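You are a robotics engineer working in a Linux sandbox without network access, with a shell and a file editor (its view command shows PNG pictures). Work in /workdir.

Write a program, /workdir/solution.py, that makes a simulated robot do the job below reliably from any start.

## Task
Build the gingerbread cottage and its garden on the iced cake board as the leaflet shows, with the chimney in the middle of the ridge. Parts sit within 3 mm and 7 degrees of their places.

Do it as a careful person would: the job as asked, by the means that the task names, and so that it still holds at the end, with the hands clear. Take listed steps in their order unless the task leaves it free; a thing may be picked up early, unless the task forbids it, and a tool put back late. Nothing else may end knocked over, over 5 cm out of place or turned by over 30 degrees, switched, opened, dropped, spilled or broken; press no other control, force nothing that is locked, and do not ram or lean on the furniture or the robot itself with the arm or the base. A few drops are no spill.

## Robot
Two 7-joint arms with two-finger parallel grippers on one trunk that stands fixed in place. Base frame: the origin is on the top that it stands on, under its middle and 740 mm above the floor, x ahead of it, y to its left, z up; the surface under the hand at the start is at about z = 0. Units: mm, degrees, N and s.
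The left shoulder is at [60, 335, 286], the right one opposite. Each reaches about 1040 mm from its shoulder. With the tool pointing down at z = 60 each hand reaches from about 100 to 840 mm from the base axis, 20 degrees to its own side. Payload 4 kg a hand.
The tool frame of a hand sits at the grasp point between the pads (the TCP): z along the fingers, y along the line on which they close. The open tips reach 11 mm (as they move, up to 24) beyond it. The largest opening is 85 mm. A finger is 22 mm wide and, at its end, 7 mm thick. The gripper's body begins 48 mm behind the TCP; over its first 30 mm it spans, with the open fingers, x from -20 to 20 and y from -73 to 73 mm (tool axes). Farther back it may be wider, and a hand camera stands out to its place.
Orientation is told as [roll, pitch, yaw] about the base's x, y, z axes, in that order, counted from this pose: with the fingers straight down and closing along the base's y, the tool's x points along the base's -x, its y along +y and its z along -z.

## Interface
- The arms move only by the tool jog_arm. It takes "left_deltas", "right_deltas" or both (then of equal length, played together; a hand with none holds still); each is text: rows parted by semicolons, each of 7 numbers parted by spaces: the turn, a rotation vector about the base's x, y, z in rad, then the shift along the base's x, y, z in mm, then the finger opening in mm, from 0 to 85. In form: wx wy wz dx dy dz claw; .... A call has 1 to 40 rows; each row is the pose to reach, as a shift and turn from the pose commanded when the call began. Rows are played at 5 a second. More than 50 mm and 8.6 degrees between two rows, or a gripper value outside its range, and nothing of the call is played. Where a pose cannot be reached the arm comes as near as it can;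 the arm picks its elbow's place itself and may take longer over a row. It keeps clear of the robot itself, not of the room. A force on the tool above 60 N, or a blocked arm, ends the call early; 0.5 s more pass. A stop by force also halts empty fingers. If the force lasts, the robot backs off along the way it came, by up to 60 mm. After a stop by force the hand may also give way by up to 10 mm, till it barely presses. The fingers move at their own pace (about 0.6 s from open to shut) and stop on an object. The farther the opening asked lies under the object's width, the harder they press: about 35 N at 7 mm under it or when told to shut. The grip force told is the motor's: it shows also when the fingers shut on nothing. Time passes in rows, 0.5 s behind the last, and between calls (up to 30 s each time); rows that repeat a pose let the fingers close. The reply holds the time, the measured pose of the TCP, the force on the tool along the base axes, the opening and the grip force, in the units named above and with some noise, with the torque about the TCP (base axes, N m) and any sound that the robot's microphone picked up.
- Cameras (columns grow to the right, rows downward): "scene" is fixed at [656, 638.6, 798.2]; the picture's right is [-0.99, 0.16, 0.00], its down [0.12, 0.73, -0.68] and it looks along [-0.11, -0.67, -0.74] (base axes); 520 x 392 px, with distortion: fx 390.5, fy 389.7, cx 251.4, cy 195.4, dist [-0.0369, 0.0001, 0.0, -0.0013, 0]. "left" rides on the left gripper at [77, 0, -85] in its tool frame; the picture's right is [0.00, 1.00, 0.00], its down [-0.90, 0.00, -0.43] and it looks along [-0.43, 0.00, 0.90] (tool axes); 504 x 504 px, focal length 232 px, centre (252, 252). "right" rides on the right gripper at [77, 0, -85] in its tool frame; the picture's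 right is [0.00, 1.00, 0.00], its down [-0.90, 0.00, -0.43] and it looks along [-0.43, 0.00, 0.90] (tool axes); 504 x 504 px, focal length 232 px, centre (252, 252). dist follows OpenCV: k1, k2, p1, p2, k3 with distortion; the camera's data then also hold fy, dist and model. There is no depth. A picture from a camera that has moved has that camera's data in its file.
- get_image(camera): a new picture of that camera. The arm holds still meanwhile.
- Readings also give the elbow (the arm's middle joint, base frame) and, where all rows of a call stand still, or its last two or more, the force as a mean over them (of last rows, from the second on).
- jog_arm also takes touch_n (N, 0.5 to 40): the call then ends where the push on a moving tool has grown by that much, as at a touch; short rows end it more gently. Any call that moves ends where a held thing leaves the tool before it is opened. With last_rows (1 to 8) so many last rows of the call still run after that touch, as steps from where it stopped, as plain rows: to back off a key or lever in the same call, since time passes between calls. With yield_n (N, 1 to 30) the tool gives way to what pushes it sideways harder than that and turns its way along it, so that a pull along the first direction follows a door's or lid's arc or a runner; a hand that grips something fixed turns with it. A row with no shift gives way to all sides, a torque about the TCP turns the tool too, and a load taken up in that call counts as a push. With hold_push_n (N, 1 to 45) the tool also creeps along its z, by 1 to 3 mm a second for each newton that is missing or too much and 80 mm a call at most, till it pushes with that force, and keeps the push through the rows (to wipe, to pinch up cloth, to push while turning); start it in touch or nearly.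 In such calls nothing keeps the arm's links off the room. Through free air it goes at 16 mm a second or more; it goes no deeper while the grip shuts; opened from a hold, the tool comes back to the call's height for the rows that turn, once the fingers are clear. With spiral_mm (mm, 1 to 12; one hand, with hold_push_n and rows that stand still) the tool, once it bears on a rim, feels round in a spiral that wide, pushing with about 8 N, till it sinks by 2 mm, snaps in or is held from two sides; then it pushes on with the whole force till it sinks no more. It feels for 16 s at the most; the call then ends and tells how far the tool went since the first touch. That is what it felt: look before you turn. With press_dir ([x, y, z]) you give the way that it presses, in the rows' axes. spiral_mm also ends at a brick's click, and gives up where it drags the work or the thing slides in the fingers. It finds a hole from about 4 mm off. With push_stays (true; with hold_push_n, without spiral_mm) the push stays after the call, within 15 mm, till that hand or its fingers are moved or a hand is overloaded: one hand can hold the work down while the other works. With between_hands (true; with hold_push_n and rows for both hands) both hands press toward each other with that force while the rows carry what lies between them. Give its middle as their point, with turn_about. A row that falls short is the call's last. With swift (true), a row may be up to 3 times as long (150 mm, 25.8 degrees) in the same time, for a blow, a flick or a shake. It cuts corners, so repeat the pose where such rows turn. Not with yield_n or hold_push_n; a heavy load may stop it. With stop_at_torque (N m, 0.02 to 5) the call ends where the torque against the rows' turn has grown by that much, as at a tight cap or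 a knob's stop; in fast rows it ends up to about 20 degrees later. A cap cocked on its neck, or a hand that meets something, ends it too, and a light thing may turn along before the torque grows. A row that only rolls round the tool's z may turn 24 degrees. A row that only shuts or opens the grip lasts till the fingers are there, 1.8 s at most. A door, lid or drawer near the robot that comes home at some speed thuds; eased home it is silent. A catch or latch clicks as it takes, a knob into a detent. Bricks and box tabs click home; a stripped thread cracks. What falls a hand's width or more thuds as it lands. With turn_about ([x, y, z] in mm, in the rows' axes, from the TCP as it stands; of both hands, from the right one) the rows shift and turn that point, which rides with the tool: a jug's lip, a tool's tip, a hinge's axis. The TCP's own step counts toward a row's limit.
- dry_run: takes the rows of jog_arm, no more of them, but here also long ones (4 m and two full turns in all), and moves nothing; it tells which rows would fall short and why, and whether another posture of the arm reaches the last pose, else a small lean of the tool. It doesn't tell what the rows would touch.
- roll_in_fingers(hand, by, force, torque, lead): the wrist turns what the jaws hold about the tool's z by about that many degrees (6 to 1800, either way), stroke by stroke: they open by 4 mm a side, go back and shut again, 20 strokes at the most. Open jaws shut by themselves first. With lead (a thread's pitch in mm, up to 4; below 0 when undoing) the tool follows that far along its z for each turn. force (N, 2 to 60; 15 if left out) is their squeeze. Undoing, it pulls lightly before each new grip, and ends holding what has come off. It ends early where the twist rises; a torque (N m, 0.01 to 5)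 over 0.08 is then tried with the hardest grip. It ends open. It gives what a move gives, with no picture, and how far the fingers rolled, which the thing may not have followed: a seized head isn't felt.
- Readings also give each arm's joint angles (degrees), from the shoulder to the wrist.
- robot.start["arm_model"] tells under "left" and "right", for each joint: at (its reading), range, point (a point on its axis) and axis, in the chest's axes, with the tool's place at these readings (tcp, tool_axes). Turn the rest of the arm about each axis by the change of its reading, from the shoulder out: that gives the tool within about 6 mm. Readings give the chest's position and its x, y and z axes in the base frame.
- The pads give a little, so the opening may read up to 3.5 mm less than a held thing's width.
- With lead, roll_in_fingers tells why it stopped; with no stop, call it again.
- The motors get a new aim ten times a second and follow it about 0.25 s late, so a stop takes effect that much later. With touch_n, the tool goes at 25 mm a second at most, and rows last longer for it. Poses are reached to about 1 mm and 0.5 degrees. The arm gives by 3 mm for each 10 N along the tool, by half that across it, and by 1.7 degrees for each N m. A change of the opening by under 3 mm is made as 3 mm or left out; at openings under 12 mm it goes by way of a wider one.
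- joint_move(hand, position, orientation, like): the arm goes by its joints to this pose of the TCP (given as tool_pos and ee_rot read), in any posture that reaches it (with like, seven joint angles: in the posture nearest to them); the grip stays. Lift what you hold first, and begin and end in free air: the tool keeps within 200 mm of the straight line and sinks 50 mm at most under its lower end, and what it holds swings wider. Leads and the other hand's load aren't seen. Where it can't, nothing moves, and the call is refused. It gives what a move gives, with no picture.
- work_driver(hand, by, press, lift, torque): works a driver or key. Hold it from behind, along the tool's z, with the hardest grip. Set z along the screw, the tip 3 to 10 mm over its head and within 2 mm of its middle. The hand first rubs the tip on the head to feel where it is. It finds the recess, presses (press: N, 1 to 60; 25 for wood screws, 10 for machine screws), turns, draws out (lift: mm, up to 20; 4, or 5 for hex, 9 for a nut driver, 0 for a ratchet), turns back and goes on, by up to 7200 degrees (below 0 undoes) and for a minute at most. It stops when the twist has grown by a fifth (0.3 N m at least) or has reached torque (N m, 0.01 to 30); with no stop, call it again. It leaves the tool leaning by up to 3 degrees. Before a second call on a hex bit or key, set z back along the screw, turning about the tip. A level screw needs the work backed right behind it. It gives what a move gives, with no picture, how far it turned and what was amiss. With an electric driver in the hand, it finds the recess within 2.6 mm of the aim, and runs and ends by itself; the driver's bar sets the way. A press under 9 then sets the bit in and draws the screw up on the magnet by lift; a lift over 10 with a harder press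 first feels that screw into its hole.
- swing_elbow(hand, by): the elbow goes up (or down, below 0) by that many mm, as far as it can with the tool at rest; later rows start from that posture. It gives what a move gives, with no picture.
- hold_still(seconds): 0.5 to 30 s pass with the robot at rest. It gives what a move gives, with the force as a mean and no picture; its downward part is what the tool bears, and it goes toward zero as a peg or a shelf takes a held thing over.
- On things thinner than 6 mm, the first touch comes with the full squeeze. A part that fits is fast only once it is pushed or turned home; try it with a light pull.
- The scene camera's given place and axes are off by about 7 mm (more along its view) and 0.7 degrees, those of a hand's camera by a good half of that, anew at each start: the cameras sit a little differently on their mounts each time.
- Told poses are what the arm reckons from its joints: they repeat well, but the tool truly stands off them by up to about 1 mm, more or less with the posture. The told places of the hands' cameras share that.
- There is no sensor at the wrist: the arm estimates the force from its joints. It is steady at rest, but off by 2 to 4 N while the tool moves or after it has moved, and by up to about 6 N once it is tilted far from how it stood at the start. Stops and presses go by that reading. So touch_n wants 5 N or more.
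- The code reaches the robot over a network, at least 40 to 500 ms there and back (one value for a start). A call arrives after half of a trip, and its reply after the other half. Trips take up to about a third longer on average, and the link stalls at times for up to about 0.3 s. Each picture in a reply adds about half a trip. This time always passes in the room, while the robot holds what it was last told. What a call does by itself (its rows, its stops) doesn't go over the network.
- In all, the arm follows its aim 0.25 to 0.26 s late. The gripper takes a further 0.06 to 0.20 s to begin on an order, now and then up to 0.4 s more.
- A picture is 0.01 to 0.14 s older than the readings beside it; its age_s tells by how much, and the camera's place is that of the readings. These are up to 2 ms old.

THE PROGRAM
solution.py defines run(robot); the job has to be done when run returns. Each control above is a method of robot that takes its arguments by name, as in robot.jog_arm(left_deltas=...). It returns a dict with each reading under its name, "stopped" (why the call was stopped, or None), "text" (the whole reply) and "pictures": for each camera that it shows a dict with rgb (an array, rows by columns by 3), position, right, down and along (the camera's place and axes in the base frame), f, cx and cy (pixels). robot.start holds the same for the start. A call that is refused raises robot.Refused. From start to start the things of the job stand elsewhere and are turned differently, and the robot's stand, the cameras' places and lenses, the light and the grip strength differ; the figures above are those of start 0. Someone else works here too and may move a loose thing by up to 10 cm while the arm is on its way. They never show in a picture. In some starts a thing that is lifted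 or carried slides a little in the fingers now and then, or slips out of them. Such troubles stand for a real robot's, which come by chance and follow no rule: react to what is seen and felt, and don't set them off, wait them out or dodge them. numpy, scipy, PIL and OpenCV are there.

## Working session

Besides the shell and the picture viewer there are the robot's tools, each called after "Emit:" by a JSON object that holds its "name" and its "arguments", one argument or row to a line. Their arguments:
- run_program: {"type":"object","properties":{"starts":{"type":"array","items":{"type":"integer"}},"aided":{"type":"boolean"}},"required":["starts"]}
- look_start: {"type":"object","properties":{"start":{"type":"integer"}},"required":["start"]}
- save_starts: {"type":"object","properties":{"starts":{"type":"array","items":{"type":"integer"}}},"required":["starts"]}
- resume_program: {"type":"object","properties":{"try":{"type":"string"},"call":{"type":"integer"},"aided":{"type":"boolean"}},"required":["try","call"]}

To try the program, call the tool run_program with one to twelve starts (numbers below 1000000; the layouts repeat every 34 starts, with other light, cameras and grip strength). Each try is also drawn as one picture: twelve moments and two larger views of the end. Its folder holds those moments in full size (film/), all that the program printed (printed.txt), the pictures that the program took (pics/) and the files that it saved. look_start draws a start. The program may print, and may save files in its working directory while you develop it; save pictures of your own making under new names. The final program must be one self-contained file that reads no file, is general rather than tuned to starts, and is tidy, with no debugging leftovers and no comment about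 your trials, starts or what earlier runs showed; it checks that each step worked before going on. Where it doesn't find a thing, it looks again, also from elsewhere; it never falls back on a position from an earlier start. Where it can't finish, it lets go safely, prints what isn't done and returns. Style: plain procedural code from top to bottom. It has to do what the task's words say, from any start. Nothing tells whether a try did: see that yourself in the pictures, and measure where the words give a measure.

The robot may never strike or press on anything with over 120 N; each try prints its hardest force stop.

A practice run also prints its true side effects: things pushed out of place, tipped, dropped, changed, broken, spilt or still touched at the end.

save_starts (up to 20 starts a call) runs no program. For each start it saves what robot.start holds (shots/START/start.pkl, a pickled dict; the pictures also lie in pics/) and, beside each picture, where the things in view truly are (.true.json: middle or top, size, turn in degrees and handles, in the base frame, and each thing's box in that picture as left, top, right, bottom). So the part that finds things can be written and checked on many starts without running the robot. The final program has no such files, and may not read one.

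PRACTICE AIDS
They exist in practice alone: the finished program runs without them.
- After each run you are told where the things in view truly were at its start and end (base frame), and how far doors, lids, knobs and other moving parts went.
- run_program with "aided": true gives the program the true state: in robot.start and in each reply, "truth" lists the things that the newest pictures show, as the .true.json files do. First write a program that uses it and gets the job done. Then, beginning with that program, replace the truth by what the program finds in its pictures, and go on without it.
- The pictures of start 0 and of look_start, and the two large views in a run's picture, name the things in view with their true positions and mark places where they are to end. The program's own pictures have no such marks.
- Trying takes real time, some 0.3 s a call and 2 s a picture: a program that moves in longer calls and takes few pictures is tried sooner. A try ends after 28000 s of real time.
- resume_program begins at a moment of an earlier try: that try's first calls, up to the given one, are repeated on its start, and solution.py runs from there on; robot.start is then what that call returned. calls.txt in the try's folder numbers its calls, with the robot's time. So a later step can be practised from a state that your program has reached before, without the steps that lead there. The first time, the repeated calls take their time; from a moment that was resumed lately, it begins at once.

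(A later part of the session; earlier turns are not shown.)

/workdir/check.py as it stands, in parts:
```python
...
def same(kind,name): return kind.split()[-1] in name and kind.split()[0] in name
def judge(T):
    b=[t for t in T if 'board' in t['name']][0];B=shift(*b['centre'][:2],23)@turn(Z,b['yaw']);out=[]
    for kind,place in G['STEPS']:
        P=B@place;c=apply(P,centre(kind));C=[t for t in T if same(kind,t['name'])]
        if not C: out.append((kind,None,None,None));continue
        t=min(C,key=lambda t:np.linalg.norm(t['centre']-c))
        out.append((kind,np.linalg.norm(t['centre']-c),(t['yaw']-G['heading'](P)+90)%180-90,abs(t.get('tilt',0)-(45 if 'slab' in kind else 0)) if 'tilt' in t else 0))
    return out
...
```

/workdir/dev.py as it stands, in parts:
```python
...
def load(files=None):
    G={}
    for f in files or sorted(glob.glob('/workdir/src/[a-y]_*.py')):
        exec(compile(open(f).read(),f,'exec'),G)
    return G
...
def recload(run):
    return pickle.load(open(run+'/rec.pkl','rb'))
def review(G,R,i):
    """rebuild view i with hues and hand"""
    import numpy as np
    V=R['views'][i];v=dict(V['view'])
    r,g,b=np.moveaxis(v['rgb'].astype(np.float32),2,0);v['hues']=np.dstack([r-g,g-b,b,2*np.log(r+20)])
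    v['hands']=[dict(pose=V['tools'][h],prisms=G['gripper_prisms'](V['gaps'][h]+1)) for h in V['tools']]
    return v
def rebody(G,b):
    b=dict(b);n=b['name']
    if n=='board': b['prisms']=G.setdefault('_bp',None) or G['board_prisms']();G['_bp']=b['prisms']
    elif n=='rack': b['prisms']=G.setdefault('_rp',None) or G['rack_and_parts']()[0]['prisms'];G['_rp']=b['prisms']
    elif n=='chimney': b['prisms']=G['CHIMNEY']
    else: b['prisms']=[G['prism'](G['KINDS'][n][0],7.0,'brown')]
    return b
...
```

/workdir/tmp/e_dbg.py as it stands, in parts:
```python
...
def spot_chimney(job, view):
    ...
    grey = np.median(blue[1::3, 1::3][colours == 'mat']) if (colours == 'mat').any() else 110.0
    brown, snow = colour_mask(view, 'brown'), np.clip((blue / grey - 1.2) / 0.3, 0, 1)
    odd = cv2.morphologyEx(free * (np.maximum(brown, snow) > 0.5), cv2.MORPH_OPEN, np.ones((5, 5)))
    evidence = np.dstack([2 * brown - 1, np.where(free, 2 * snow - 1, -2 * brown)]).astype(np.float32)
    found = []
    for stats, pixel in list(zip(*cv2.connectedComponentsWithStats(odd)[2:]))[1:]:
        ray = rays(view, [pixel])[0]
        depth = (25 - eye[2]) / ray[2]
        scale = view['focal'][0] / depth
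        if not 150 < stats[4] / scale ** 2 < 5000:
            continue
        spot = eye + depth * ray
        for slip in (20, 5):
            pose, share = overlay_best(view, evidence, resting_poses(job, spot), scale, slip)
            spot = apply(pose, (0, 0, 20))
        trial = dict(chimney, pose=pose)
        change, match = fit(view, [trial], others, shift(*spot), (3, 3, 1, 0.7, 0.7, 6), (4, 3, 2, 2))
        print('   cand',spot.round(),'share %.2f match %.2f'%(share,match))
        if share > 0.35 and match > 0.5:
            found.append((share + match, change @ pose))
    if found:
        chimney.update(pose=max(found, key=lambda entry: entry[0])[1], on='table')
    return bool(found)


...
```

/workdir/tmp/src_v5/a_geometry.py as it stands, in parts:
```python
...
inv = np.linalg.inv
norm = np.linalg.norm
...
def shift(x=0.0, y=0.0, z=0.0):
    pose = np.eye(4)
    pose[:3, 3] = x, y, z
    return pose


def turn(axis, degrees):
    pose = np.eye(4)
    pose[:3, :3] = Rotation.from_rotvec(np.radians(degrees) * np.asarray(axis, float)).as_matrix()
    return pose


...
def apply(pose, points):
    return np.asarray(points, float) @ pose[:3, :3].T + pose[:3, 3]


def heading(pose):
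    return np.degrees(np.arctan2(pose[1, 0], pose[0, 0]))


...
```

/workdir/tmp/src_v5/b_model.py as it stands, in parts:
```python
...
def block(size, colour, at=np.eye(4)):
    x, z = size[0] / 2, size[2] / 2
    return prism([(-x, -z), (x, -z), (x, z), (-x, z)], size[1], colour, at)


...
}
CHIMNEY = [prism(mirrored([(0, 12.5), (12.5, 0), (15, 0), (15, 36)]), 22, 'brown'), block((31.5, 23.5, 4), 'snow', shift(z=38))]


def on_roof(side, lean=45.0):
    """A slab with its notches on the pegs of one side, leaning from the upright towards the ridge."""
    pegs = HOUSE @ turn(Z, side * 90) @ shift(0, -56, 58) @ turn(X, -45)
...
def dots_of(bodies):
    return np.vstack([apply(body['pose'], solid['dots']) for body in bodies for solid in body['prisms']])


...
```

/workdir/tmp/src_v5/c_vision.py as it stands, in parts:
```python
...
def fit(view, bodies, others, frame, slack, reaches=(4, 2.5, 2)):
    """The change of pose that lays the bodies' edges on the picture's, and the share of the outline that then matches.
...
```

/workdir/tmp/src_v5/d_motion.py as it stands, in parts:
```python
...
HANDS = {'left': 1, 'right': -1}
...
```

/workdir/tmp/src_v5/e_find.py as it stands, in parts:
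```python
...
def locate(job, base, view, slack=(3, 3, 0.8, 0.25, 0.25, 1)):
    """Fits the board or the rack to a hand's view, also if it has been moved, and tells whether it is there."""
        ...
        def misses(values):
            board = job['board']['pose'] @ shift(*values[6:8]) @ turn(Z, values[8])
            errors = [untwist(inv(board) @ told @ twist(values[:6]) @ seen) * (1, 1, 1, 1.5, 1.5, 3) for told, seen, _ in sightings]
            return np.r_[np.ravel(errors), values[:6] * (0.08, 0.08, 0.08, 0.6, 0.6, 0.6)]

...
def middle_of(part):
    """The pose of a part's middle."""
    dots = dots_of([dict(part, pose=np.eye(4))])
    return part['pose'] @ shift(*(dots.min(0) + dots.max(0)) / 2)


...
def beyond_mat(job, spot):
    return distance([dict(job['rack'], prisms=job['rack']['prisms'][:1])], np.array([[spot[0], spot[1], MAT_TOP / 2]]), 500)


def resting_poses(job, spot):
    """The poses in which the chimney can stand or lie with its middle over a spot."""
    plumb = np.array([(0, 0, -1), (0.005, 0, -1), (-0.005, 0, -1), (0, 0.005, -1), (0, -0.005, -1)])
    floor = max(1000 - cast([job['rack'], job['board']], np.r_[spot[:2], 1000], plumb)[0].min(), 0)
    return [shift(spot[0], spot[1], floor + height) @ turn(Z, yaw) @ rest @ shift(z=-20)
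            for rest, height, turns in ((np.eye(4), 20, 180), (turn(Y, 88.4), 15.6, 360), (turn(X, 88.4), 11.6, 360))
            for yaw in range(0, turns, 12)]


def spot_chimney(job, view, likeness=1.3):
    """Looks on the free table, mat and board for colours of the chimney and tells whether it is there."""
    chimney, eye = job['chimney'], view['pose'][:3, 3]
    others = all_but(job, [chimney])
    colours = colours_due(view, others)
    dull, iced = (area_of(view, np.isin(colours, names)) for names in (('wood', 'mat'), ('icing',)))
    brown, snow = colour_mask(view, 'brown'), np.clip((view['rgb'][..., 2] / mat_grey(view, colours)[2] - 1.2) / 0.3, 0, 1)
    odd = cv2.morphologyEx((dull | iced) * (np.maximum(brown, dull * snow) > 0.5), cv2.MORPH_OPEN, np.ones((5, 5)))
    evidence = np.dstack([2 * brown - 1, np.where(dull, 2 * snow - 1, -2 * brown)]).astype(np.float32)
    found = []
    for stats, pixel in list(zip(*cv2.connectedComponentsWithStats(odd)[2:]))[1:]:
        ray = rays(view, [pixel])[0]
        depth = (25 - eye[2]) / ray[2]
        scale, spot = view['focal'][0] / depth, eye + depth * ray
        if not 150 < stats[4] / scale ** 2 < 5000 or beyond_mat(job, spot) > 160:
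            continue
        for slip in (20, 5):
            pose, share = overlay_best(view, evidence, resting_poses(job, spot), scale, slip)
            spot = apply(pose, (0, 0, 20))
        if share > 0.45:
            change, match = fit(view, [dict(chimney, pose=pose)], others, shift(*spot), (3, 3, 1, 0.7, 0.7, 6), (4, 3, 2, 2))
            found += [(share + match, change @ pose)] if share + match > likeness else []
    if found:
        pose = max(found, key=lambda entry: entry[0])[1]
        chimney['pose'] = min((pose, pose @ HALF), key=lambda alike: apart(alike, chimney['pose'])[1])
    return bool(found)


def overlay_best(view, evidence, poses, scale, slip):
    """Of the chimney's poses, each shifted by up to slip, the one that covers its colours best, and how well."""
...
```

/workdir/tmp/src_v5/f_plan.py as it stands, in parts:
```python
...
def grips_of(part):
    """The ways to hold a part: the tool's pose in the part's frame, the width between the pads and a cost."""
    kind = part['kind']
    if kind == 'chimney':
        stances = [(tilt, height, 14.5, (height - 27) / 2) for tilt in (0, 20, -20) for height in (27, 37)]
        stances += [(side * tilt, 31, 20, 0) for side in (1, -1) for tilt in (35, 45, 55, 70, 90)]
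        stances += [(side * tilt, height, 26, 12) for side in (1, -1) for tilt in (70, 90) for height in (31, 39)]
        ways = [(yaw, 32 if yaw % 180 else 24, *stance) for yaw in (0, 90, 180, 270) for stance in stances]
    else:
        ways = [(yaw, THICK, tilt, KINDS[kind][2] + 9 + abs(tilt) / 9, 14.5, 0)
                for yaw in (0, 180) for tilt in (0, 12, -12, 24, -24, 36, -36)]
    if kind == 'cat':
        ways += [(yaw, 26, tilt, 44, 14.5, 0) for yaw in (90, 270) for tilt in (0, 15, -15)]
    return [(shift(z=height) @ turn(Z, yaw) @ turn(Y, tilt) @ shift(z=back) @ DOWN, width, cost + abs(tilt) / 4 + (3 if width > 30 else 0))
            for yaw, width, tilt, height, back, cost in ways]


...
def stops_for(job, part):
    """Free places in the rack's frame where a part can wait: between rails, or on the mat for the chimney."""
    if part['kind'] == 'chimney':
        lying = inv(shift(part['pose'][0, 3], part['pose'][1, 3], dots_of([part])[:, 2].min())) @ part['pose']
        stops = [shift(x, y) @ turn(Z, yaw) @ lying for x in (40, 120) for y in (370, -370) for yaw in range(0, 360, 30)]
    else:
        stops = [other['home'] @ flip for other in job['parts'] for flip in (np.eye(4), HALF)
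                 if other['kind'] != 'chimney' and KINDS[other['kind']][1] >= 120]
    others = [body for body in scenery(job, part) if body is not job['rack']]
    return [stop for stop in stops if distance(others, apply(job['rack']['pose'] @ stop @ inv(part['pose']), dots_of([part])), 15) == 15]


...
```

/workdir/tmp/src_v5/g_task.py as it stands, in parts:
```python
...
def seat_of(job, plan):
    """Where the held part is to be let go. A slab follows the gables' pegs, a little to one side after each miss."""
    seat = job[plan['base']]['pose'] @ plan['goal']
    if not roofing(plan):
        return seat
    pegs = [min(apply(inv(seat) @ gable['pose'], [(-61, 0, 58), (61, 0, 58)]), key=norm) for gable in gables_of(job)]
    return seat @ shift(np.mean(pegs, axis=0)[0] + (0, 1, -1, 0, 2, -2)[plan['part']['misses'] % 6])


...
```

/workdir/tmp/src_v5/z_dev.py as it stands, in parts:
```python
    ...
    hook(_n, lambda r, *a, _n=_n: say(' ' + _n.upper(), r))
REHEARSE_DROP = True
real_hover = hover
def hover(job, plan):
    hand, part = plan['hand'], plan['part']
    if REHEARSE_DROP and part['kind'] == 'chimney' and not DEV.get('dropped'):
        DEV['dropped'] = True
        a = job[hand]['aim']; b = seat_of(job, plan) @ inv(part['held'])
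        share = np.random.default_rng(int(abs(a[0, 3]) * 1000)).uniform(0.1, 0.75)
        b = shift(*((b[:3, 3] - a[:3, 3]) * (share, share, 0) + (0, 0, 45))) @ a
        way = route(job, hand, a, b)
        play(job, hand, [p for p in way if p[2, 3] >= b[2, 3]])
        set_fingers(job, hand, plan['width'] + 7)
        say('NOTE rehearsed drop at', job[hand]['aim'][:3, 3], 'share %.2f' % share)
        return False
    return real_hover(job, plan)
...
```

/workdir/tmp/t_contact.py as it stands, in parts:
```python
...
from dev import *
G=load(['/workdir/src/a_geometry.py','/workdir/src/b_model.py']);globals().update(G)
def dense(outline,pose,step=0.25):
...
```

Emit:
{"name": "run_program", "arguments": {
  "starts": [83],
  "aided": true
}}

```text
start 83: the program ran to its end; ended at 484 s after 289 calls; force stops 0; side effects: none; picture: runs/021_start83/film.png
truly, at the start (base frame, mm): iced cake board middle [548.0, 124.0, 20.0], turned -171.0 degrees; gingerbread side wall middle [517.0, -138.0, 38.0], turned 92.0 degrees; gingerbread side wall middle [502.0, 351.0, 38.0], turned 92.0 degrees; gingerbread door gable middle [387.0, -142.0, 66.0], turned 92.0 degrees; gingerbread window gable middle [372.0, 347.0, 66.0], turned 92.0 degrees; gingerbread roof slab middle [452.0, -140.0, 53.0], turned 92.0 degrees; gingerbread roof slab middle [437.0, 349.0, 53.0], turned 92.0 degrees; gingerbread lower tree half middle [568.0, 323.0, 42.0], turned 92.0 degrees; gingerbread upper tree half middle [565.0, 418.0, 52.0], turned 92.0 degrees; gingerbread tall sunflower middle [585.0, -236.0, 56.0], turned 92.0 degrees; gingerbread short sunflower middle [583.0, -166.0, 41.0], turned 92.0 degrees; gingerbread short sunflower middle [581.0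, -96.0, 41.0], turned 92.0 degrees; gingerbread cat middle [650.0, -209.0, 36.0], turned 92.0 degrees; gingerbread fence middle [647.0, -114.0, 25.0], turned 92.0 degrees; gingerbread fence middle [633.0, 335.0, 25.0], turned 92.0 degrees; gingerbread chimney middle [708.0, 342.0, 16.0], turned -139.0 degrees
truly, at the end (base frame, mm): iced cake board middle [548.0, 124.0, 20.0], turned -171.0 degrees; gingerbread side wall middle [517.0, -138.0, 38.0], turned 92.0 degrees; gingerbread side wall middle [502.0, 351.0, 38.0], turned 92.0 degrees; gingerbread door gable middle [387.0, -142.0, 66.0], turned 92.0 degrees; gingerbread window gable middle [372.0, 347.0, 66.0], turned 92.0 degrees; gingerbread roof slab middle [452.0, -140.0, 53.0], turned 92.0 degrees; gingerbread roof slab middle [437.0, 349.0, 53.0], turned 92.0 degrees; gingerbread lower tree half middle [568.0, 323.0, 42.0], turned 92.0 degrees; gingerbread upper tree half middle [565.0, 418.0, 52.0], turned 92.0 degrees; gingerbread tall sunflower middle [585.0, -236.0, 56.0], turned 92.0 degrees; gingerbread short sunflower middle [583.0, -166.0, 41.0], turned 92.0 degrees; gingerbread short sunflower middle [581.0, -96.0, 41.0], turned 92.0 degrees; gingerbread cat middle [650.0, -209.0, 36.0], turned 92.0 degrees; gingerbread fence middle [647.0, -114.0, 25.0], turned 92.0 degrees; gingerbread fence middle [633.0, 335.0, 25.0], turned 92.0 degrees; gingerbread chimney middle [708.0, 342.0, 16.0], turned -139.0 degrees
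```

```bash
cd /workdir && python3 - <<'E'
import pickle,numpy as np
np.set_printoptions(precision=2,suppress=True,linewidth=200)
A=np.array(pickle.load(open('runs/021_start83/track.pkl','rb')))
print(np.sqrt((A**2).mean(0)))
print(A[:,:,0])
print(np.sqrt((np.diff(A,axis=1)**2).mean(0)))
E
```

```text
[[0.92 0.99 0.8  0.16 0.18 0.2 ]
 [0.55 0.37 0.35 0.21 0.22 0.14]
 [0.48 0.29 0.3  0.19 0.2  0.17]
 [0.48 0.41 0.5  0.2  0.21 0.21]
 [0.46 0.4  0.35 0.19 0.23 0.14]
 [0.45 0.39 0.34 0.19 0.22 0.14]
 [0.44 0.41 0.3  0.21 0.24 0.21]
 [0.49 0.51 0.43 0.21 0.21 0.19]
 [0.39 0.59 0.5  0.19 0.2  0.2 ]]
[[ 1.28 -0.5  -0.51 -0.09  0.56  0.56  0.52 -1.13  0.53]
 [ 0.56 -0.14 -0.6   0.24 -0.39 -0.37  0.14  0.42 -0.63]
 [ 0.09 -0.5  -0.01 -0.22  0.45  0.35  0.25  0.52 -0.5 ]
 [ 1.08 -0.19 -0.08 -0.04  0.31  0.31  0.68 -0.66 -0.2 ]
 [ 0.02  0.27  0.51 -0.83  0.34  0.24 -0.   -0.32  0.48]
 [ 0.95 -0.68 -0.29  0.56 -0.83 -0.83  0.55 -0.16 -0.12]
 [ 0.1   0.01  0.01 -0.21 -0.21 -0.12  0.06  0.28  0.14]
 [-1.28  0.87  0.87 -1.2  -0.25 -0.26  0.15  0.05  0.18]
 [ 0.7  -0.   -0.02  0.09  0.08  0.17 -0.03 -0.27  0.45]
 [-0.52  0.36 -0.66  0.84 -0.21 -0.21 -0.33  0.42 -0.62]
 [ 1.86  0.48 -0.8   0.44 -0.23 -0.3  -0.08 -0.55  0.38]
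 [-0.18  0.73 -0.87  0.1   0.47  0.41  0.13 -0.09  0.09]
 [-0.46 -0.08  0.67 -0.73 -0.2  -0.2   0.43 -0.04 -0.5 ]
 [ 0.4   0.53  0.31 -0.65 -0.64 -0.64  0.44 -0.66  0.45]
 [ 1.78 -0.9   0.37  0.36 -0.3  -0.2  -0.23 -0.16  0.19]
 [-0.25 -0.12  0.23 -0.1  -0.2  -0.19  0.21  0.1   0.16]
 [-1.25 -0.47  0.2   0.01  0.01  0.01  0.29 -0.57  0.11]
 [ 0.3   1.47 -0.31 -0.38 -0.46 -0.46  0.79 -0.42 -0.37]
 [ 1.93 -0.43  0.26  0.2  -0.53 -0.53  0.06  0.41  0.41]
 [-1.21 -0.45 -0.37 -0.27  0.66  0.66  0.09 -0.33  0.06]
 [-0.11 -0.19  0.39  0.32 -0.57 -0.81 -0.29  0.99 -0.13]
 [ 1.1  -0.18  0.5   0.   -0.58 -0.59  0.09  0.45 -0.05]
 [-0.2   0.48 -0.47  0.57  0.4   0.29 -1.34  0.32  0.37]
 [ 0.62  0.08  0.08 -0.43  0.45  0.45  0.17  0.46 -0.68]
 [ 0.04  0.98 -0.92  0.61 -0.65 -0.35  0.24  0.11  0.54]
 [-1.15  0.17 -0.35  0.23 -0.56 -0.56 -0.43 -0.46  0.57]
 [-0.15  0.51 -0.35  0.65 -0.57 -0.57  0.38 -0.41  0.03]
 [-0.53  0.45 -0.21 -0.42  0.53  0.64 -0.73  0.87 -0.41]]
[[1.18 1.09 0.83 0.32 0.33 0.23]
 [0.83 0.49 0.51 0.33 0.35 0.23]
 [0.86 0.56 0.68 0.32 0.32 0.32]
 [0.75 0.7  0.73 0.31 0.34 0.29]
 [0.09 0.07 0.06 0.   0.03 0.03]
 [0.69 0.65 0.46 0.32 0.39 0.27]
 [0.8  0.73 0.67 0.34 0.39 0.34]
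 [0.76 1.03 0.85 0.35 0.36 0.28]]
```

```bash
cd /workdir && cat tmp/t_chim3.py; cat tmp/t_drop.py; grep CALIB runs/020_start83/log.txt
```

```text
"""replays chimney spotting with balanced colours on all views where it rests on the table"""
import sys,glob;sys.path.insert(0,'/workdir')
from dev import *
G=load();globals().update(G);np.set_printoptions(precision=1,suppress=True,linewidth=200)
for run in sys.argv[1:]:
    R=recload(run);gains={};out=[]
    for i,V in enumerate(R['views']):
        if V['cam']!='scene' and i<12:
            v=review(G,R,i);g=mat_grey(v,colours_due(v,[rebody(G,b) for b in V['bodies']]));gains[V['cam']]=g.mean()/g
    ids=[i for i,V in enumerate(R['views']) if V['cam']!='scene' and sum(b.get('on')=='board' for b in V['bodies'])==6 and not any(b.get('on') in HANDS for b in V['bodies'])][1:9]
    for i in ids:
        V=R["views"][i]
        v=review(G,R,i);B=[rebody(G,b) for b in V['bodies'] if b['name']!='chimney']
        ch=dict(kind='chimney',pose=shift(z=-500),prisms=CHIMNEY,on='lost');job=dict(rack=B[0],board=B[1],parts=B[2:]+[ch],chimney=ch)
        T=[t for c,X in R['truth'] if 0<c<=V['call'] for t in X if 'chim' in t['name']]
        if not T: continue
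        C=np.array(T[-1]['centre']);p,d=project(v,C);vis=d>0 and within(v,p,15) and cast(B+v['hands'],v['pose'][:3,3],rays(v,[p]))[0][0]>d
        locate(job,'rack',v);ok=spot_chimney(job,v);e=norm(middle_of(ch)[:3,3]-C)
        if not ok: ok=spot_chimney(job,v,0.85) and 'rough';e=norm(middle_of(ch)[:3,3]-C)
        out.append(f"{i}{'v' if vis else ''}:"+('-' if not ok else ('~' if ok=='rough' else '')+'%.0f'%e))
    print(run[5:],*out,flush=True)
"""which random resting poses of the chimney have a plan"""
import sys,time;sys.path.insert(0,'.');sys.path.insert(0,'tmp')
from t_plan import *
rng=np.random.default_rng(int(sys.argv[1]));res=[]
for i in eval(sys.argv[2]):
    job,c=truejob(i)
    for kind,place in STEPS[:6]:
        p=[p for p in job['parts'] if p['kind']==kind and p['on']!='board'][0];p['on']='board';p['pose']=job['board']['pose']@place
    kind,place=STEPS[6];fixed=scenery(job);n=0
    ch=dict(kind='chimney',prisms=CHIMNEY,on='table',pose=np.eye(4));job['parts'].append(ch)
    while n<int(sys.argv[3]):
        q=(rng.uniform(20,320),rng.uniform(-200,500),0);spot=apply(job['rack']['pose'],q)
        floor=400-cast(fixed,np.r_[spot[:2],400],np.array([[0,0,-1.0]]))[0][0]
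        if floor>24: continue
        k=rng.integers(3);rest,h=((np.eye(4),20),(turn(Y,88.4),15.6),(turn(X,88.4),11.6))[k]
        ch['pose']=shift(spot[0],spot[1],floor+h)@turn(Z,rng.uniform(0,360))@rest@shift(z=-20)
        if clearance([dict(ch,pose=np.eye(4))],[shift(z=1.0)@ch['pose']],fixed,1)==0: continue
        n+=1;t=time.time()
        pl=make_plan(job,[ch],'board',goals_of(kind,place),heights_of(kind));how='direct'
        if not pl: pl=plan_by_way_of_rack(job,ch,goals_of(kind,place),heights_of(kind));how='via' if pl else 'NONE'
        res.append((k,how))
        if not pl: print(i,'type',k,'at',np.round(q[:2]),'floor',round(floor),'t',round(time.time()-t),flush=True)
from collections import Counter
print(sorted(Counter(res).items()))
15 CALIB right [ 3.73  0.35  4.68 -0.22  0.12 -0.27] [1.02 0.98 1.  ]
25 CALIB left [-2.19 -1.24  8.11  0.    0.24  0.23] [0.99 1.   1.01]
```

```bash
cd /workdir && python3 - <<'E'
import re
def sub(f,a,b):
    s=open(f).read();assert s.count(a)==1,(f,a,s.count(a));open(f,'w').write(s.replace(a,b))
sub('src/e_find.py','''    return [shift(spot[0], spot[1], floor + height) @ turn(Z, yaw) @ rest @ shift(z=-20)
            for rest, height, turns in ((np.eye(4), 20, 180), (turn(Y, 88.4), 15.6, 360), (turn(X, 88.4), 11.6, 360))
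            for yaw in range(0, turns, 12)]''','''    rests = (np.eye(4), 20, 180), (turn(X, 180), 20, 180), (turn(Y, 88.4), 15.6, 360), (turn(X, 88.4), 11.6, 360)
    return [shift(spot[0], spot[1], floor + height) @ turn(Z, yaw) @ rest @ shift(z=-20)
            for rest, height, turns in rests for yaw in range(0, turns, 12)]''')
sub('src/f_plan.py','''        ways = [(yaw, 32 if''','''        stances += [(side * tilt, 17, 20, 0) for side in (1, -1) for tilt in (125, 145)]
        ways = [(yaw, 32 if''')
sub('src/f_plan.py','''    """Free places in the rack's frame where a part can wait: between rails, or on the mat for the chimney."""
    if part['kind'] == 'chimney':
        lying = inv(shift(part['pose'][0, 3], part['pose'][1, 3], dots_of([part])[:, 2].min())) @ part['pose']
        stops = [shift(x, y) @ turn(Z, yaw) @ lying for x in (40, 120) for y in (370, -370) for yaw in range(0, 360, 30)]''',
'''    """Free places in the rack's frame where a part can wait: between rails, or on the mat for the chimney.

    A chimney that stands on its head is laid on its side."""
    if part['kind'] == 'chimney':
        pose = part['pose'] if part['pose'][2, 2] > -0.5 else turn(Y, 88.4)
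        rest = inv(shift(pose[0, 3], pose[1, 3], dots_of([dict(part, pose=pose)])[:, 2].min())) @ pose
        stops = [shift(x, y) @ turn(Z, yaw) @ rest for x in (40, 120) for y in (370, -370) for yaw in range(0, 360, 30)]''')
sub('src/g_task.py','''a little to one side after each miss."""''','''a little to one side after many misses."""''')
sub('src/g_task.py',"(0, 1, -1, 0, 2, -2)[plan['part']['misses'] % 6]","(0, 0, 0, 0.7, -0.7)[plan['part']['misses'] % 5]")
sub('src/z_dev.py','REHEARSE_DROP = True','REHEARSE_DROP = False')
sub('src/z_dev.py',"[p for p in way if p[2, 3] >= b[2, 3]]","way[:max(i for i, p in enumerate(way) if p[2, 3] >= b[2, 3] - 0.01) + 1]")
E
sed -e 's/k=rng.integers(3);rest,h=((np.eye(4),20),/k=0;rest,h=((turn(X,180),20),/' tmp/t_drop.py > tmp/t_drop2.py
(time python3 tmp/t_drop2.py 1 "[0,5,15,24]" 4) 2>&1 | tail -12 &
(python3 - <<'E'
import sys;sys.path.insert(0,'/workdir')
from dev import *
G=load();globals().update(G);np.set_printoptions(precision=1,suppress=True,linewidth=200)
R=recload('runs/020_start83')
for i in range(68,94):
    v=review(G,R,i);V=R['views'][i];B=[rebody(G,b) for b in V['bodies'] if b['name']!='chimney']
    ch=dict(kind='chimney',pose=shift(z=-500),prisms=CHIMNEY,on='lost');job=dict(rack=B[0],board=B[1],parts=B[2:]+[ch],chimney=ch)
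    locate(job,'rack',v);ok=spot_chimney(job,v) or spot_chimney(job,v,0.85) and 'rough'
    if ok: print(i,ok,middle_of(ch)[:3,3],ch['pose'][2,2].round(2),round(heading(ch['pose'])))
print([t for t in R['truth'][-2][1]+R['truth'][-3][1] if 'chim' in t['name']])
E
); wait
```

```text
68 True [664.3 392.3  28.5] -1.0 -155
69 True [663.1 392.6  27.7] -1.0 24
70 True [664.9 392.1  29.1] -1.0 -154
71 True [662.8 392.6  27.3] -1.0 24
73 rough [ 503.6 -466.1   15.1] 0.03 0
76 rough [ 514.6 -474.2   15.5] 0.03 -86
77 rough [ 618.2 -472.    19.6] -1.0 0
78 True [663.4 392.1  29.2] -1.0 -155
79 True [663.2 392.6  27.8] -1.0 24
84 rough [ 541.1 -473.3   15.6] 0.03 -89
85 rough [ 412.6 -473.7   20. ] -1.0 -119
86 True [665.6 392.   28.3] -1.0 24
87 True [662.9 392.5  27.8] -1.0 25
88 rough [673.3 397.6  24.1] 0.03 26
89 True [663.  392.6  27.6] -1.0 24
91 rough [ 427.  -463.7   15.7] 0.03 0
92 rough [ 448.2 -468.8   19.8] -1.0 46
[{'name': 'gingerbread chimney', 'centre': [662.0, 392.0, 29.0], 'size': [32.0, 24.0, 40.0], 'yaw': 25.0, 'tilt': 180, 'foot_top_z': [9.0, 49.0]}, {'name': 'gingerbread chimney', 'centre': [662.0, 392.0, 29.0], 'size': [32.0, 24.0, 40.0], 'yaw': 25.0, 'tilt': 180, 'foot_top_z': [9.0, 49.0]}]
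0 type 0 at [119. 352.] floor 9 t 4
5 type 0 at [308. 307.] floor 9 t 3
5 type 0 at [ 175. -119.] floor 23 t 3
15 type 0 at [225. 351.] floor 9 t 4
15 type 0 at [271.  -3.] floor 23 t 4
24 type 0 at [288.  96.] floor 9 t 4
24 type 0 at [268. 420.] floor 9 t 4
[((0, 'NONE'), 7), ((0, 'via'), 9)]

real	1m0.861s
user	1m0.466s
sys	0m0.052s
```

```bash
cd /workdir && sed -i "s/+'%.0f'%e))/+'%.0f'%e+('U' if ch['pose'][2,2]<-0.5 else '')))/" tmp/t_chim3.py && (timeout 560 python3 tmp/t_chim3.py runs/018_start* runs/020_start7* > tmp/o1.txt & timeout 560 python3 tmp/t_chim3.py runs/019_start* runs/020_start68 runs/020_start93 > tmp/o2.txt; wait; cat tmp/o1.txt tmp/o2.txt)
```

```text
018_start15 47v:1 48v:1 49v:1 50v:1 53v:1 54v:-
018_start21 53v:1 54v:1 55v:1 56v:1
018_start23 47v:1 48v:1 49v:1 50v:-
018_start24 46v:1 47v:2 48v:2 49v:- 52v:1 53v:-
018_start25 53:- 54v:2 55v:2 56v:2 57v:1
018_start26 46:- 47v:~1 48v:1 49v:1 50v:1
018_start27 47:- 48v:1 49v:2 50v:2 51v:-
018_start28 46v:1 47v:1 48v:1 49v:0 52v:1 53v:-
018_start32 47v:1 48v:1 49v:1 50v:1
018_start33 56v:2 57v:1 58v:2 59v:-
020_start70 46v:3 47v:2 48v:2 49v:3
020_start73 46v:1 47v:1 48v:1 49v:1
020_start75 47:- 48v:2 49v:1 50v:2 51v:2 52v:2 53v:1 54v:1
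020_start76 68v:2 69v:1 70v:1 71v:1
020_start79 48v:1 49v:2 50v:2 51v:-
019_start34 57v:~2 58v:2 59v:2 60v:-
019_start35 47:- 48v:1 49v:2 50v:2 51v:2
019_start39 48v:2 49v:1 50v:1 51v:1
019_start41 55:- 56v:1 57v:1 58v:1 59v:2 63v:2 64v:-
019_start42 46v:1 47v:1 48v:1 49v:1 52v:1 53v:~131
019_start47 46v:1 47v:1 48v:1 49v:2 52v:1 53v:-
019_start49 52v:1 53v:1 54v:1 55v:1 58v:1 59v:-
019_start50 46v:1 47v:1 48v:1 49v:1 50v:1 51v:1
019_start52 46v:1 47v:1 48v:0 49v:-
019_start56 46v:2 47v:1 48v:1 49v:1
019_start63 52v:2 53v:2 54v:2 55v:2
019_start64 55v:9U 56v:1 57v:5U 58v:1 61v:2 62v:-
020_start68 46v:~3 47v:2 48v:1 49v:-
020_start93 46:- 47v:1 48v:1 49v:1 50v:2
```

```bash
cd /workdir && python3 - <<'E'
def sub(f,a,b):
    s=open(f).read();assert s.count(a)==1,(f,a,s.count(a));open(f,'w').write(s.replace(a,b))
sub('src/e_find.py','''def resting_poses(job, spot):
    """The poses in which the chimney can stand or lie with its middle over a spot."""''','''def resting_poses(job, spot, rest, height, turns):
    """The poses in which the chimney can rest in this way with its middle over a spot."""''')
sub('src/e_find.py','''    rests = (np.eye(4), 20, 180), (turn(X, 180), 20, 180), (turn(Y, 88.4), 15.6, 360), (turn(X, 88.4), 11.6, 360)
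    return [shift(spot[0], spot[1], floor + height) @ turn(Z, yaw) @ rest @ shift(z=-20)
            for rest, height, turns in rests for yaw in range(0, turns, 12)]''','''    return [shift(spot[0], spot[1], floor + height) @ turn(Z, yaw) @ rest @ shift(z=-20) for yaw in range(0, turns, 12)]''')
sub('src/e_find.py','''        scale, spot = view['focal'][0] / depth, eye + depth * ray
        if not 150 < stats[4] / scale ** 2 < 5000 or beyond_mat(job, spot) > 160:
            continue
        for slip in (20, 5):
            pose, share = overlay_best(view, evidence, resting_poses(job, spot), scale, slip)
            spot = apply(pose, (0, 0, 20))
        if share > 0.45:
            change, match = fit(view, [dict(chimney, pose=pose)], others, shift(*spot), (3, 3, 1, 0.7, 0.7, 6), (4, 3, 2, 2))
            found += [(share + match, change @ pose)] if share + match > likeness else []
''','''        scale = view['focal'][0] / depth
        if not 150 < stats[4] / scale ** 2 < 5000 or beyond_mat(job, eye + depth * ray) > 160:
            continue
        for rest in CHIMNEY_RESTS:
            spot = eye + depth * ray
            for slip in (20, 5):
                pose, share = overlay_best(view, evidence, resting_poses(job, spot, *rest), scale, slip)
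                spot = apply(pose, (0, 0, 20))
            if share > 0.45:
                change, match = fit(view, [dict(chimney, pose=pose)], others, shift(*spot), (3, 3, 1, 0.7, 0.7, 6), (4, 3, 2, 2))
                found += [(share + match, change @ pose)] if share + match > likeness else []
''')
sub('src/b_model.py','''block((31.5, 23.5, 4), 'snow', shift(z=38))]
''','''block((31.5, 23.5, 4), 'snow', shift(z=38))]

# How the loose chimney can stand or lie: its turn, the height of its middle and the turn after which it looks the same.
CHIMNEY_RESTS = (np.eye(4), 20, 180), (turn(X, 180), 20, 180), (turn(Y, 88.4), 15.6, 360), (turn(X, 88.4), 11.6, 360)
''')
E
cat > tmp/t_chim4.py <<'E'
"""scores of each resting pose on recorded views"""
import sys,glob;sys.path.insert(0,'/workdir')
from dev import *
G=load();globals().update(G);np.set_printoptions(precision=2,suppress=True,linewidth=200)
S={};ob,ft=G['overlay_best'],G['fit'];cur={}
def ob2(*a):
    r=ob(*a);cur['share']=r[1];return r
def ft2(v,b,*a,**k):
    r=ft(v,b,*a,**k)
    if b[0].get('kind')=='chimney':
        P=r[0]@b[0]['pose'];k=0 if P[2,2]>.5 else 1 if P[2,2]<-.5 else 2 if abs(P[2,0])>.5 else 3
        e=norm(apply(P,(0,0,20))-cur['C'])
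        if e<40 and cur['share']+r[1]>S.get(k,(0,0))[0]+S.get(k,(0,0))[1]: S[k]=(cur['share'],r[1],e)
    return r
G['overlay_best'],G['fit']=ob2,ft2
out=[]
for run in sys.argv[2:]:
    R=recload(run)
    ids=[i for i,V in enumerate(R['views']) if V['cam']!='scene' and sum(b.get('on')=='board' for b in V['bodies'])==6 and not any(b.get('on') in HANDS for b in V['bodies'])][1:12]
    for i in ids:
        V=R["views"][i]
        v=review(G,R,i);B=[rebody(G,b) for b in V['bodies'] if b['name']!='chimney']
        ch=dict(kind='chimney',pose=shift(z=-500),prisms=CHIMNEY,on='lost');job=dict(rack=B[0],board=B[1],parts=B[2:]+[ch],chimney=ch)
        T=[t for t in V['truth'] if 'chim' in t['name']]
        if not T or T[0]['centre'][2]>60: continue
        t=T[0];cur['C']=np.array(t['centre']);S.clear()
        true=0 if t['tilt']<20 else 1 if t['tilt']>160 else 2 if t['foot_top_z'][1]-t['foot_top_z'][0]>28 else 3
        locate(job,'rack',v);t0=time.time();spot_chimney(job,v,0.85)
        out.append((run[5:],i,true,dict(S),time.time()-t0))
pickle.dump(out,open(sys.argv[1],'wb'))
E
(timeout 570 python3 tmp/t_chim4.py tmp/c1.pkl runs/018_start* runs/020_start7* runs/020_start83 & timeout 570 python3 tmp/t_chim4.py tmp/c2.pkl runs/019_start* runs/020_start68 runs/020_start93 runs/020_start84 runs/020_start81; wait); cat > tmp/t_chim4s.py <<'E'
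import pickle,numpy as np,sys
O=[o for f in sys.argv[1:] for o in pickle.load(open(f,'rb'))];M=[]
for run,i,true,S,t in O:
    sc=np.array([S[k][0]+S[k][1] if k in S else 0 for k in range(4)]);rival=max(sc[k] for k in range(4) if k!=true)
    if sc.max()>1.0: M.append(sc[true]-rival)
    if sc.max()>1.0 and sc[true]-rival<0.2: print(run,i,'true',true,sc.round(2),{k:np.round(v,2).tolist() for k,v in S.items() if v[0]+v[1]>1})
print(len(O),np.percentile(M,[0,5,25,50]),'time',np.mean([o[4] for o in O]))
E
python3 tmp/t_chim4s.py tmp/c1.pkl tmp/c2.pkl
```

```text
018_start28 46 true 2 [0.   1.28 1.47 1.11] {1: [0.78, 0.5, 10.66], 2: [0.86, 0.61, 1.3], 3: [0.75, 0.36, 10.09]}
020_start75 53 true 3 [0.   1.13 1.58 1.68] {1: [0.86, 0.27, 7.87], 2: [0.86, 0.72, 3.15], 3: [0.94, 0.74, 0.93]}
020_start75 54 true 3 [0.   1.17 1.57 1.7 ] {1: [0.86, 0.31, 7.56], 2: [0.85, 0.72, 3.14], 3: [0.94, 0.76, 0.91]}
019_start50 46 true 2 [0.   1.31 1.45 0.83] {1: [0.77, 0.54, 9.4], 2: [0.86, 0.59, 1.08]}
019_start64 55 true 2 [0.   1.54 1.48 0.63] {1: [0.79, 0.75, 8.74], 2: [0.65, 0.83, 1.18]}
020_start84 84 true 2 [0.   1.25 1.39 1.13] {1: [0.75, 0.5, 10.93], 2: [0.84, 0.55, 2.5], 3: [0.71, 0.42, 6.84]}
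020_start81 86 true 2 [0.   1.1  1.23 1.03] {1: [0.77, 0.33, 7.81], 2: [0.82, 0.42, 0.66], 3: [0.76, 0.27, 5.36]}
170 [-0.05867326  0.204644    0.51139139  0.76423215] time 1.8282777449663947
```

```bash
cd /workdir && python3 - <<'E'
import pickle,numpy as np
for run,i,true,S,t in pickle.load(open('tmp/c1.pkl','rb')):
    if true==1: print(run,i,np.array([S[k][0]+S[k][1] if k in S else 0 for k in range(4)]).round(2))
def sub(f,a,b):
    s=open(f).read();assert s.count(a)==1,(f,a,s.count(a));open(f,'w').write(s.replace(a,b))
sub('src/e_find.py','''                found += [(share + match, change @ pose)] if share + match > likeness else []
''','''                on_head = pose[2, 2] < -0.5
                found += [(share + match - 0.2 * on_head, change @ pose)] if share + match > likeness else []
''')
E
sed -n '/^def spot_chimney/,/^def overlay_best/p' src/e_find.py; awk 'length>130 {print FILENAME": "FNR": "length}' src/[a-y]_*.py
```

```text
020_start83 68 [0.   1.52 1.06 0.71]
020_start83 69 [0.   1.82 0.99 0.77]
020_start83 70 [0.   1.46 1.23 0.88]
020_start83 71 [0.   1.83 1.01 0.7 ]
020_start83 72 [0 0 0 0]
020_start83 73 [0 0 0 0]
020_start83 74 [0 0 0 0]
def spot_chimney(job, view, likeness=1.3):
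    """Looks on the free table, mat and board for colours of the chimney and tells whether it is there."""
    chimney, eye = job['chimney'], view['pose'][:3, 3]
    others = all_but(job, [chimney])
    colours = colours_due(view, others)
    dull, iced = (area_of(view, np.isin(colours, names)) for names in (('wood', 'mat'), ('icing',)))
    brown, snow = colour_mask(view, 'brown'), np.clip((view['rgb'][..., 2] / mat_grey(view, colours)[2] - 1.2) / 0.3, 0, 1)
    odd = cv2.morphologyEx((dull | iced) * (np.maximum(brown, dull * snow) > 0.5), cv2.MORPH_OPEN, np.ones((5, 5)))
    evidence = np.dstack([2 * brown - 1, np.where(dull, 2 * snow - 1, -2 * brown)]).astype(np.float32)
    found = []
    for stats, pixel in list(zip(*cv2.connectedComponentsWithStats(odd)[2:]))[1:]:
        ray = rays(view, [pixel])[0]
        depth = (25 - eye[2]) / ray[2]
        scale = view['focal'][0] / depth
        if not 150 < stats[4] / scale ** 2 < 5000 or beyond_mat(job, eye + depth * ray) > 160:
            continue
        for rest in CHIMNEY_RESTS:
            spot = eye + depth * ray
            for slip in (20, 5):
                pose, share = overlay_best(view, evidence, resting_poses(job, spot, *rest), scale, slip)
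                spot = apply(pose, (0, 0, 20))
            if share > 0.45:
                change, match = fit(view, [dict(chimney, pose=pose)], others, shift(*spot), (3, 3, 1, 0.7, 0.7, 6), (4, 3, 2, 2))
                on_head = pose[2, 2] < -0.5
                found += [(share + match - 0.2 * on_head, change @ pose)] if share + match > likeness else []
    if found:
        pose = max(found, key=lambda entry: entry[0])[1]
        chimney['pose'] = min((pose, pose @ HALF), key=lambda alike: apart(alike, chimney['pose'])[1])
    return bool(found)


def overlay_best(view, evidence, poses, scale, slip):
src/c_vision.py: 171: 136
src/d_motion.py: 154: 134
src/e_find.py: 76: 132
src/e_find.py: 102: 139
src/f_plan.py: 19: 139
src/f_plan.py: 81: 137
src/g_task.py: 199: 138
```

```bash
cd /workdir && ls runs/021_start83 runs/021_start83/pics runs/021_start83/film | head -40; cat > tmp/t_ends.py <<'E'
import sys,glob,pickle,numpy as np
sys.path.insert(0,'/workdir')
from check import *
np.set_printoptions(precision=1,suppress=True,linewidth=200)
D={}
for run in sorted(glob.glob('runs/01[89]_start*')+glob.glob('runs/020_start*')):
    R=pickle.load(open(run+'/rec.pkl','rb'))
    T=list({(t['name'],tuple(t['centre'])):t for c,X in R['truth'] if c==-1 for t in X}.values())
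    for k,d,y,t in judge(T):
        if d is not None and d<8: D.setdefault(k,[]).append((d,abs(y),t,run[5:]))
for k,v in D.items():
    a=np.array([x[:3] for x in v]);print(k,len(v),'mean',a.mean(0),'max',a.max(0),[(round(x[0],1),x[3]) for x in sorted(v)[-3:]])
E
python3 tmp/t_ends.py
```

```text
runs/021_start83:
calls.txt
film
film.png
pics
printed.txt
solution.py
track.pkl

runs/021_start83/film:
00_0s.png
01_23s.png
02_45s.png
03_69s.png
04_91s.png
05_117s.png
06_166s.png
07_210s.png
08_268s.png
09_333s.png
10_411s.png
11_484s.png

runs/021_start83/pics:
000_left.json
000_left.png
000_right.json
000_right.png
000_scene.json
000_scene.png
wall 64 mean [0.8 0.2 0. ] max [2. 1. 0.] [(np.float64(1.8), '018_start32'), (np.float64(1.9), '018_start33'), (np.float64(2.0), '019_start49')]
door gable 32 mean [1.  0.2 0. ] max [2.3 1.  1. ] [(np.float64(1.8), '018_start15'), (np.float64(2.1), '019_start49'), (np.float64(2.3), '018_start33')]
window gable 32 mean [0.8 0.3 0.1] max [2.3 1.  1. ] [(np.float64(1.6), '019_start39'), (np.float64(2.1), '019_start49'), (np.float64(2.3), '018_start15')]
roof slab 64 mean [1.  0.3 0. ] max [2. 1. 0.] [(np.float64(1.9), '018_start21'), (np.float64(2.0), '018_start25'), (np.float64(2.0), '019_start41')]
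chimney 23 mean [1.3 0.2 0. ] max [2.6 1.  0. ] [(np.float64(2.1), '018_start15'), (np.float64(2.2), '018_start33'), (np.float64(2.6), '019_start49')]
lower tree half 22 mean [0.9 0.1 0. ] max [2.2 1.  0. ] [(np.float64(1.5), '019_start42'), (np.float64(2.2), '018_start15'), (np.float64(2.2), '019_start49')]
upper tree half 23 mean [1.  0.3 0. ] max [2.3 1.  0. ] [(np.float64(2.2), '018_start15'), (np.float64(2.2), '019_start49'), (np.float64(2.3), '019_start63')]
tall sunflower 23 mean [1.1 0.3 0. ] max [2.2 1.  0. ] [(np.float64(1.9), '019_start52'), (np.float64(2.0), '018_start32'), (np.float64(2.2), '019_start63')]
short sunflower 46 mean [0.8 0.2 0. ] max [2.1 1.  0. ] [(np.float64(1.7), '019_start63'), (np.float64(1.7), '018_start15'), (np.float64(2.1), '019_start52')]
cat 22 mean [0.9 0.1 0. ] max [1.7 1.  0. ] [(np.float64(1.3), '019_start42'), (np.float64(1.5), '019_start35'), (np.float64(1.7), '020_start84')]
fence 44 mean [0.8 0.2 0. ] max [1.8 1.  0. ] [(np.float64(1.7), '019_start52'), (np.float64(1.7), '019_start42'), (np.float64(1.8), '020_start84')]
```

```bash
cd /workdir && awk 'length>126 {print FILENAME":"FNR": "$0}' src/[a-y]_*.py
```

```text
src/b_model.py:77: CHIMNEY = [prism(mirrored([(0, 12.5), (12.5, 0), (15, 0), (15, 36)]), 22, 'brown'), block((31.5, 23.5, 4), 'snow', shift(z=38))]
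src/c_vision.py:7:         'rail': (38, 40, 0), 'icing': (0, 0, 0), 'mat': (0, 0, 0), 'none': (0, 0, 0), 'snow': (0, 0, 110), 'paper': (0, 0, 110)}
src/c_vision.py:94:     return np.median(view['rgb'][1::3, 1::3][colours == 'mat'], axis=0) if (colours == 'mat').sum() > 100 else np.full(3, 95.0)
src/c_vision.py:171:             step = np.linalg.solve((rows.T * weights) @ rows + np.diag(slack ** -2.0), (rows.T * weights) @ misses - moved / slack ** 2)
src/c_vision.py:188:         shown = np.clip(steps_at(view, pixels, normals, contrast, 2.5) / 0.3 - 0.3, 0, 1) @ np.where(contrast[:, 3] > 0, 0.6, 1.7)
src/d_motion.py:27:     bulge = np.outer(np.cos(np.radians(SWINGS)), np.cross(ahead, outward)) + np.outer(np.sin(np.radians(SWINGS)), side * outward)
src/d_motion.py:136:         return play(job, hand, line(job[hand]['aim'], tool, HANDS[hand] * (job['reply'][hand + '_joint angles'][6] - joints[6])))
src/d_motion.py:154:     return swing_to(job, hand, hub(job, hand, target, wanted), wanted) and play(job, hand, route(job, hand, job[hand]['aim'], target))
src/e_find.py:76:             errors = [untwist(inv(board) @ told @ twist(values[:6]) @ seen) * (1, 1, 1, 1.5, 1.5, 3) for told, seen, _ in sightings]
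src/e_find.py:84:             move(group(job, 'board'), shift(*apply(job['board']['pose'], np.r_[best.x[6:8], 0]) - job['board']['pose'][:3, 3]))
src/e_find.py:102:         rest, better = fit(view, [dict(part, pose=jump @ part['pose'])], others, jump @ frame, np.maximum(slack, (1.5, 0, 1.5, 0, 1.5, 0)))
src/e_find.py:166:                 change, match = fit(view, [dict(chimney, pose=pose)], others, shift(*spot), (3, 3, 1, 0.7, 0.7, 6), (4, 3, 2, 2))
src/e_find.py:180:     window = cv2.merge([cv2.getRectSubPix(layer, (2 * (half + margin) + 1,) * 2, tuple(middle)) for layer in cv2.split(evidence)])
src/f_plan.py:19:     return [(shift(z=height) @ turn(Z, yaw) @ turn(Y, tilt) @ shift(z=back) @ DOWN, width, cost + abs(tilt) / 4 + (3 if width > 30 else 0))
src/f_plan.py:50:                     apartness = min(norm(tool[:2, 3] - WRIST * share * tool[:2, 2] - rival) for tool in ends for share in (0, 1))
src/f_plan.py:81:     return [stop for stop in stops if distance(others, apply(job['rack']['pose'] @ stop @ inv(part['pose']), dots_of([part])), 15) == 15]
src/g_task.py:61:             change, match = fit(view, [gable], all_but(job, [gable]), gable['pose'] @ shift(z=30), (0.4, 0.6, 0.2, 0.6, 0.2, 0.6))
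src/g_task.py:199:     return any(examine(job, hand, part, spot) and stands_at(job, part, place) for spot in vantages(job, hand, part, job[hand]['aim'])[:3])
```

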